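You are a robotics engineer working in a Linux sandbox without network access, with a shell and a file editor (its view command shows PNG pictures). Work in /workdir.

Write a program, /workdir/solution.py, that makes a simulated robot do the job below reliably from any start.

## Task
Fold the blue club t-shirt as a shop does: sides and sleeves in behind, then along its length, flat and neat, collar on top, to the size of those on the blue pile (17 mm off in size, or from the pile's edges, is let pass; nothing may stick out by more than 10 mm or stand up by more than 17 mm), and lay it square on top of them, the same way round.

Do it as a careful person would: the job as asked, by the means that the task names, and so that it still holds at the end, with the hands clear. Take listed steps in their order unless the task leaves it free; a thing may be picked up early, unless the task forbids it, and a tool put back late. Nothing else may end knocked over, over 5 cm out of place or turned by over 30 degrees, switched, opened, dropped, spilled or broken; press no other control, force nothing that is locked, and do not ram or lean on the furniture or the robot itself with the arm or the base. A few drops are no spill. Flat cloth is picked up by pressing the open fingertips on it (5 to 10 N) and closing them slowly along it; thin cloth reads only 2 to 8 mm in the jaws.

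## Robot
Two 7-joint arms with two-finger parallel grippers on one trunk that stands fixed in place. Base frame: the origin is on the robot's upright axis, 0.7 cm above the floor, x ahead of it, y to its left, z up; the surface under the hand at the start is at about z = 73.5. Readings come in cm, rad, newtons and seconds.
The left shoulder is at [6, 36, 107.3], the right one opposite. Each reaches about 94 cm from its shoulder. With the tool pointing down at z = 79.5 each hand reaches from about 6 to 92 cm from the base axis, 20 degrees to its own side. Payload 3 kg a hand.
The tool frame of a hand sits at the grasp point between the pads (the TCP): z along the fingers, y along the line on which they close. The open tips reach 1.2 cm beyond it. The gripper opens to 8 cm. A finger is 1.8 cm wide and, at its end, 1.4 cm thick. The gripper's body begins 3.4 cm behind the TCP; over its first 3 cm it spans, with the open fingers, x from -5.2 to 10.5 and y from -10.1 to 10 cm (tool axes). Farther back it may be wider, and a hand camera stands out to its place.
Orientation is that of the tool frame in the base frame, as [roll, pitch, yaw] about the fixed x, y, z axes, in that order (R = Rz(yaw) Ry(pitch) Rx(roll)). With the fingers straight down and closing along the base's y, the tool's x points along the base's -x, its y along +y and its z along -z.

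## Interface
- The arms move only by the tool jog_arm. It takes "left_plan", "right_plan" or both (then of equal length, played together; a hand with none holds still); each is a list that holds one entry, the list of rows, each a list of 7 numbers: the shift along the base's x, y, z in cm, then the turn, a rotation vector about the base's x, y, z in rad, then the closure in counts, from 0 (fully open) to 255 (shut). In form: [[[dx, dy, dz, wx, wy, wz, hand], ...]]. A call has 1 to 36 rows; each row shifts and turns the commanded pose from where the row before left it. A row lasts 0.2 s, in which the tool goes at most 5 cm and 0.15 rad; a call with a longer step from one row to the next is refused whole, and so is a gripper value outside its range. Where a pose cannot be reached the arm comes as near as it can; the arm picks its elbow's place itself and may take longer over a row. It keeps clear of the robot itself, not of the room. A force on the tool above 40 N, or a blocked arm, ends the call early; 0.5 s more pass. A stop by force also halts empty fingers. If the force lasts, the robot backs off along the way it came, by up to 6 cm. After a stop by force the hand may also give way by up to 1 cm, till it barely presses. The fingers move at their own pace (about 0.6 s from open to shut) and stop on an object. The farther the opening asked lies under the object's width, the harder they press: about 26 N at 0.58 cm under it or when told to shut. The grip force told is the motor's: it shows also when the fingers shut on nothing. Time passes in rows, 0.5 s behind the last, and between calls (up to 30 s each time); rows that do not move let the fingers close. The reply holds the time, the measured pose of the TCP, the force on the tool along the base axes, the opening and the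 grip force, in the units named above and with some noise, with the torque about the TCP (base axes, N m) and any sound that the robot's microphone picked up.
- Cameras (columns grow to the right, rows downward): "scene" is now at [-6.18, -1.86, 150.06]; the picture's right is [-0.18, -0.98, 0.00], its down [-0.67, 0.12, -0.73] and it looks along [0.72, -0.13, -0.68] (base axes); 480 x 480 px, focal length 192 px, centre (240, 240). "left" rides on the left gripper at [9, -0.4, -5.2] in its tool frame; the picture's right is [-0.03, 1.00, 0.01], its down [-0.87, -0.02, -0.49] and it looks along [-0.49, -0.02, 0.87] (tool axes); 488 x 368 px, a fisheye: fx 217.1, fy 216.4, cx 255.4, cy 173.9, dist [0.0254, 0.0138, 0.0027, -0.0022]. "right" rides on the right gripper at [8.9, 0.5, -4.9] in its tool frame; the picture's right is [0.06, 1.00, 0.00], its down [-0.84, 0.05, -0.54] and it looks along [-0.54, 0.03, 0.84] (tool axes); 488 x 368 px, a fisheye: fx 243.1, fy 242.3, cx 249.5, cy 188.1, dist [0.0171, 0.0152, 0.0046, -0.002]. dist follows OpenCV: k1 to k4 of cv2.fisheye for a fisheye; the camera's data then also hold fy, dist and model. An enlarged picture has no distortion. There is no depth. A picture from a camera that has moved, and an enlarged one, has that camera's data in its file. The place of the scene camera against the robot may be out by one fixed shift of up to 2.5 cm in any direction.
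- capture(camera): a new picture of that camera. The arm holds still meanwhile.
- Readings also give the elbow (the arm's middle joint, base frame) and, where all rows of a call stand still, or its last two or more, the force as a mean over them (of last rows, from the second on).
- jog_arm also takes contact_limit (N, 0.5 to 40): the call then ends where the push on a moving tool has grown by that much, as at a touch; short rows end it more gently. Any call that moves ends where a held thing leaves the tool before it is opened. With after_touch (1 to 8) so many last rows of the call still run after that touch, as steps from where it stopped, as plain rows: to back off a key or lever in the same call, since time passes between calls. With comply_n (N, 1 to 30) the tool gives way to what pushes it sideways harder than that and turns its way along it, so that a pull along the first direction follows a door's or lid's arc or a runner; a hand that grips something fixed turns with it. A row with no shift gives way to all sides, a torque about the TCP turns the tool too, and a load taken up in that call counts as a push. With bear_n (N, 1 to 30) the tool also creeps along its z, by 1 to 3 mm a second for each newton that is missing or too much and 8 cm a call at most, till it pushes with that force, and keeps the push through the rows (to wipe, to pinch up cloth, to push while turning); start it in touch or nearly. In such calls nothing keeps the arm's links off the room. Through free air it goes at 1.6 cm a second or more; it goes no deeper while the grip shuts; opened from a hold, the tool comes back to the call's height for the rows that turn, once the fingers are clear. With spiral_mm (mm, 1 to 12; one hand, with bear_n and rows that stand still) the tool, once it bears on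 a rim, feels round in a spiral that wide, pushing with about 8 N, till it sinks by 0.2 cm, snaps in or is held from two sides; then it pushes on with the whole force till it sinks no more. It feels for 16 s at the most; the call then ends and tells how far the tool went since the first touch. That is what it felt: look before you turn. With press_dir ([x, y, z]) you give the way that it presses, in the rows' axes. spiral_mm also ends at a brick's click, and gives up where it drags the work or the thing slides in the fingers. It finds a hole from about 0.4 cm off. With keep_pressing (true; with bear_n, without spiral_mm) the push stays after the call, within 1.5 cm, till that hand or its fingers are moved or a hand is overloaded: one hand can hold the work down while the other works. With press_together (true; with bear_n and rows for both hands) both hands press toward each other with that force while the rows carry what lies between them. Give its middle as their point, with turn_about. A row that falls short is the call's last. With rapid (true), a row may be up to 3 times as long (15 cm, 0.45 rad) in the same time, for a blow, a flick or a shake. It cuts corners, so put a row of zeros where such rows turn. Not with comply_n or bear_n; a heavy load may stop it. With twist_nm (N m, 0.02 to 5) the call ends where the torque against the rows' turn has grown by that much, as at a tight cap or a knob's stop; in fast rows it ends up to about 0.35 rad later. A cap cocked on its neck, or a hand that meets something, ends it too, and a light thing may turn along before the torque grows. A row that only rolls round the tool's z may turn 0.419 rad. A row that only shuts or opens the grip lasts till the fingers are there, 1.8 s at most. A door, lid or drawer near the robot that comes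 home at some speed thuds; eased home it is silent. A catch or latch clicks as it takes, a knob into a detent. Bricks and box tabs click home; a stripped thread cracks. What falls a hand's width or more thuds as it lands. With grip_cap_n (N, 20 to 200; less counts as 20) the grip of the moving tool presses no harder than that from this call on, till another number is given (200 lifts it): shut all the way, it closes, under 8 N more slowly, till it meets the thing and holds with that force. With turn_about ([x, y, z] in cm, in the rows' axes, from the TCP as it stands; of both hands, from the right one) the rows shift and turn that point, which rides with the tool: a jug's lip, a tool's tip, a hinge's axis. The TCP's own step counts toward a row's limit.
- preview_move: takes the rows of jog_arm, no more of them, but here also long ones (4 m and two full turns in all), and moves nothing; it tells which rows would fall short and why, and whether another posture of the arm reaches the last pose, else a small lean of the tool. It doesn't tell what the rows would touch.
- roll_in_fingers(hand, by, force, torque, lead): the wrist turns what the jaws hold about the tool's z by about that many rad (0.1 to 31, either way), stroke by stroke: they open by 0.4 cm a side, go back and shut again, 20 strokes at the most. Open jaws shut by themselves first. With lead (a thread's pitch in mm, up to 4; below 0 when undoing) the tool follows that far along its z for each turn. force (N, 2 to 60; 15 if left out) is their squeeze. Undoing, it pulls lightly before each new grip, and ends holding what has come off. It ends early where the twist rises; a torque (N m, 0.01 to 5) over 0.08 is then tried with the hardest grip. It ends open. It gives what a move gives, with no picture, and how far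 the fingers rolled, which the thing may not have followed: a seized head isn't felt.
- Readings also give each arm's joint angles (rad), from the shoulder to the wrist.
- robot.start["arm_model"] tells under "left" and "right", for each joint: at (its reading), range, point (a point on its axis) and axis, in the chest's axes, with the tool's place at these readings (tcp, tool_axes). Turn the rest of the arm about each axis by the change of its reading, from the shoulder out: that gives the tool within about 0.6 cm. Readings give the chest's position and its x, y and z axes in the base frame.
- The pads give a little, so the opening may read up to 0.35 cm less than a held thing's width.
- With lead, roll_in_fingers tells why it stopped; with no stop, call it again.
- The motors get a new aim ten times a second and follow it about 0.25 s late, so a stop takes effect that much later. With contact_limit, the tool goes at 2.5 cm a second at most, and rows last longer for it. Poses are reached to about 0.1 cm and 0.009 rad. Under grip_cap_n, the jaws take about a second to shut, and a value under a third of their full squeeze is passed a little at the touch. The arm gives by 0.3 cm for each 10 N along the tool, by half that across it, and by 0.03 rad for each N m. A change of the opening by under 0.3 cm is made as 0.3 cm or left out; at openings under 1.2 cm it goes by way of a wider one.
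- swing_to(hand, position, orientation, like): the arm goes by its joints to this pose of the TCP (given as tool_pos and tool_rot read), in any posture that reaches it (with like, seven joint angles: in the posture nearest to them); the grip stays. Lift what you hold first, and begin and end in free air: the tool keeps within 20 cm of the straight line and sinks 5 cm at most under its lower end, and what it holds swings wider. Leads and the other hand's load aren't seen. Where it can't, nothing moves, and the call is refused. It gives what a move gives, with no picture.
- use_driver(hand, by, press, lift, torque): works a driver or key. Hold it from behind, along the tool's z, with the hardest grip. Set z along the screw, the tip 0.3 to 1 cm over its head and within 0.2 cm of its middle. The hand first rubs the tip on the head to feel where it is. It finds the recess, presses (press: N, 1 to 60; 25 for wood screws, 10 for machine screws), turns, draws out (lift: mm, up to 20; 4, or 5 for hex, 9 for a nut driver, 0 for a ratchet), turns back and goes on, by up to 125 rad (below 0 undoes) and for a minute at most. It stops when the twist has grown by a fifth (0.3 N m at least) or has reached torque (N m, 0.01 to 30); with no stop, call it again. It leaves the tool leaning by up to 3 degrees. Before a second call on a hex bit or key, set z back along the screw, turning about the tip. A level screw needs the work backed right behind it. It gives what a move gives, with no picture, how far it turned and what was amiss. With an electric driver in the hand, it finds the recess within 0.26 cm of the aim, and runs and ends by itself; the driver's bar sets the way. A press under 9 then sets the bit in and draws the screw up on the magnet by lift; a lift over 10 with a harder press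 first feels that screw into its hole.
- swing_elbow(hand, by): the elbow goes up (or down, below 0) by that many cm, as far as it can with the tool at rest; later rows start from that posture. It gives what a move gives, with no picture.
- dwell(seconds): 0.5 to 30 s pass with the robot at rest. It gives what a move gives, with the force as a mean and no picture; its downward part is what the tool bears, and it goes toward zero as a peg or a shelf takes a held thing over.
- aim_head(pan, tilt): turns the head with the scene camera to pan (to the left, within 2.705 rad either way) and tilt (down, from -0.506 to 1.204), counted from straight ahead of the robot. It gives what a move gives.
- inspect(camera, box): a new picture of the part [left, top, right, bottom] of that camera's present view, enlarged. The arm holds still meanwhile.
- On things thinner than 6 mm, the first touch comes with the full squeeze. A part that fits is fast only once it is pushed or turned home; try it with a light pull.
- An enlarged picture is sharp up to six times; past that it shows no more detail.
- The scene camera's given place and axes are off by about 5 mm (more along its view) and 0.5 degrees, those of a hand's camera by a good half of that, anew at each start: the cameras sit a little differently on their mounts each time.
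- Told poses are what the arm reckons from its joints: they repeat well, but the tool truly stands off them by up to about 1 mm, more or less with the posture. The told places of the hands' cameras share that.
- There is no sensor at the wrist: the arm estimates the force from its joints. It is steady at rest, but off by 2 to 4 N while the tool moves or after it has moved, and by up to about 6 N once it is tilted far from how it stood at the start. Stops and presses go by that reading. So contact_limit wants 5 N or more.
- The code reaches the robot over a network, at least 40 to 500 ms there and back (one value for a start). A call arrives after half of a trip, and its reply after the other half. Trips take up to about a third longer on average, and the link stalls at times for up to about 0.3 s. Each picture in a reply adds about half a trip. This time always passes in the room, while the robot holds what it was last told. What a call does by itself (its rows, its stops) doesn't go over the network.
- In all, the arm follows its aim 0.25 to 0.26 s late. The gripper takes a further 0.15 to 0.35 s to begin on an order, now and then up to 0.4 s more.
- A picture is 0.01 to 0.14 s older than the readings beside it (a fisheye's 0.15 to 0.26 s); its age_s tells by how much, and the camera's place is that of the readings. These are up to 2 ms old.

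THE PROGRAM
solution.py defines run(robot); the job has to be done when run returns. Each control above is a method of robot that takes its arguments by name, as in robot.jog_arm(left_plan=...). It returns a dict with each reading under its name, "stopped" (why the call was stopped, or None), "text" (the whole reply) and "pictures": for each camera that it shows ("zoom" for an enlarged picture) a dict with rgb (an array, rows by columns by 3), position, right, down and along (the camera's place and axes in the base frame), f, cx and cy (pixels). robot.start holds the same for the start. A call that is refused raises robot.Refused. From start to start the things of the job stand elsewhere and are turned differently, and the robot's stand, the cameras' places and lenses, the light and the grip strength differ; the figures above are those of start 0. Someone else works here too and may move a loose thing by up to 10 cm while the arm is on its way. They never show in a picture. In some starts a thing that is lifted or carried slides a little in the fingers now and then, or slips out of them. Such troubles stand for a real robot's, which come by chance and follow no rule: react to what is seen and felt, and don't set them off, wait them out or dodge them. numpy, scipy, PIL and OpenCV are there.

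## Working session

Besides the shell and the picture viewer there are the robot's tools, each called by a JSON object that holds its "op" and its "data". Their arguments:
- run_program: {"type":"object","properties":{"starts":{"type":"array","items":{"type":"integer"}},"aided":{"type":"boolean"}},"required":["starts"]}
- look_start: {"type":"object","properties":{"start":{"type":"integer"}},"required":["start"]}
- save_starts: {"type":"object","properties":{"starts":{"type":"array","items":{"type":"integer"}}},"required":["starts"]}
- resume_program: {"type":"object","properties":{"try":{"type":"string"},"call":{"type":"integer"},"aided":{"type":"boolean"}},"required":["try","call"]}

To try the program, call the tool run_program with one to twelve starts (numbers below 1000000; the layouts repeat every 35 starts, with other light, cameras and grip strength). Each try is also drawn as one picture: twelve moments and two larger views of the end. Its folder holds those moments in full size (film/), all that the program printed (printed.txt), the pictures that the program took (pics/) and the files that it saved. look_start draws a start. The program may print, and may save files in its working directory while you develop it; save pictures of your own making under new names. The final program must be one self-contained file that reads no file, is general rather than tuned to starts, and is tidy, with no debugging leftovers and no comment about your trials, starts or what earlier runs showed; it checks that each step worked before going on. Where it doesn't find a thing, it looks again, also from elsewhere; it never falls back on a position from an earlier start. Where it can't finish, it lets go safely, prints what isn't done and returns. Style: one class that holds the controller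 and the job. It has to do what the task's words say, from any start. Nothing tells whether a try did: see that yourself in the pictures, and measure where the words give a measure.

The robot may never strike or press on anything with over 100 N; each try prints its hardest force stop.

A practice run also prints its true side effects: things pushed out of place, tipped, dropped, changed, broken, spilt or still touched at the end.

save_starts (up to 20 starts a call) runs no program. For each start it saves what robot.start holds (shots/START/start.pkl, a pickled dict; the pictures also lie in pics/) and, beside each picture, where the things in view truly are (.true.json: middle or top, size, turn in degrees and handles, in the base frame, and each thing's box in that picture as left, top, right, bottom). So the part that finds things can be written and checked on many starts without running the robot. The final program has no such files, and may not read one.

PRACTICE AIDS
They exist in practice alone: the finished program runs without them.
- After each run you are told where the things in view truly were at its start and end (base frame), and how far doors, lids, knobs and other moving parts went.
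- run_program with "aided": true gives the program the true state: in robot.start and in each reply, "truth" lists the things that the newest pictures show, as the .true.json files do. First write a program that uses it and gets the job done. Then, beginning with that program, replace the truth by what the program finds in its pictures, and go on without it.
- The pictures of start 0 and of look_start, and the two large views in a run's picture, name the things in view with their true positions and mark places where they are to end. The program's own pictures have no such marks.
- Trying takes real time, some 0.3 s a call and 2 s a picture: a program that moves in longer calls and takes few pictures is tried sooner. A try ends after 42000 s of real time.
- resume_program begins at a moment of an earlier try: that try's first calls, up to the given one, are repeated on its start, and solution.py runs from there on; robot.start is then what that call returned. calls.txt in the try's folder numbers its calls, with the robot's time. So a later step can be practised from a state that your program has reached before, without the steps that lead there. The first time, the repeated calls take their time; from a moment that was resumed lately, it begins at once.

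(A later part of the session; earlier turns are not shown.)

View /tmp/m.png

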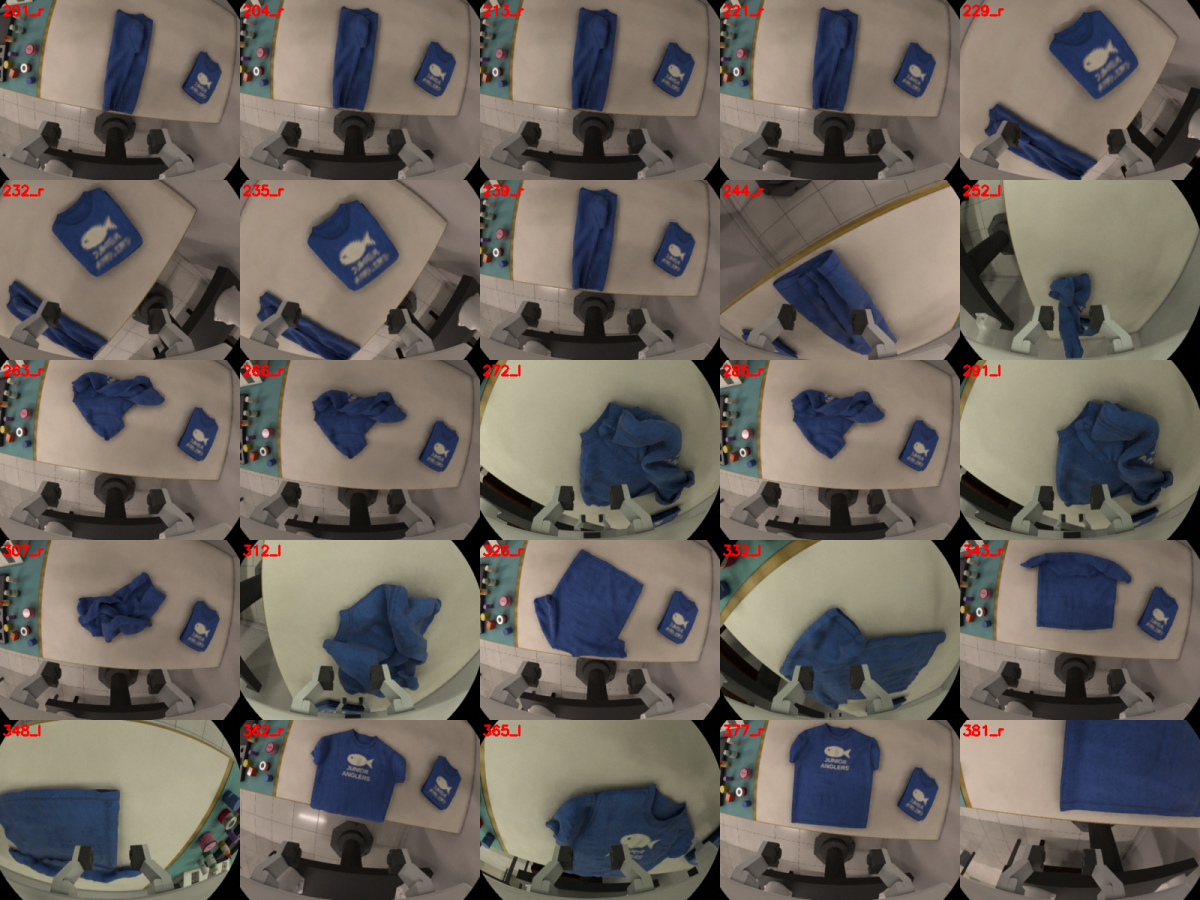

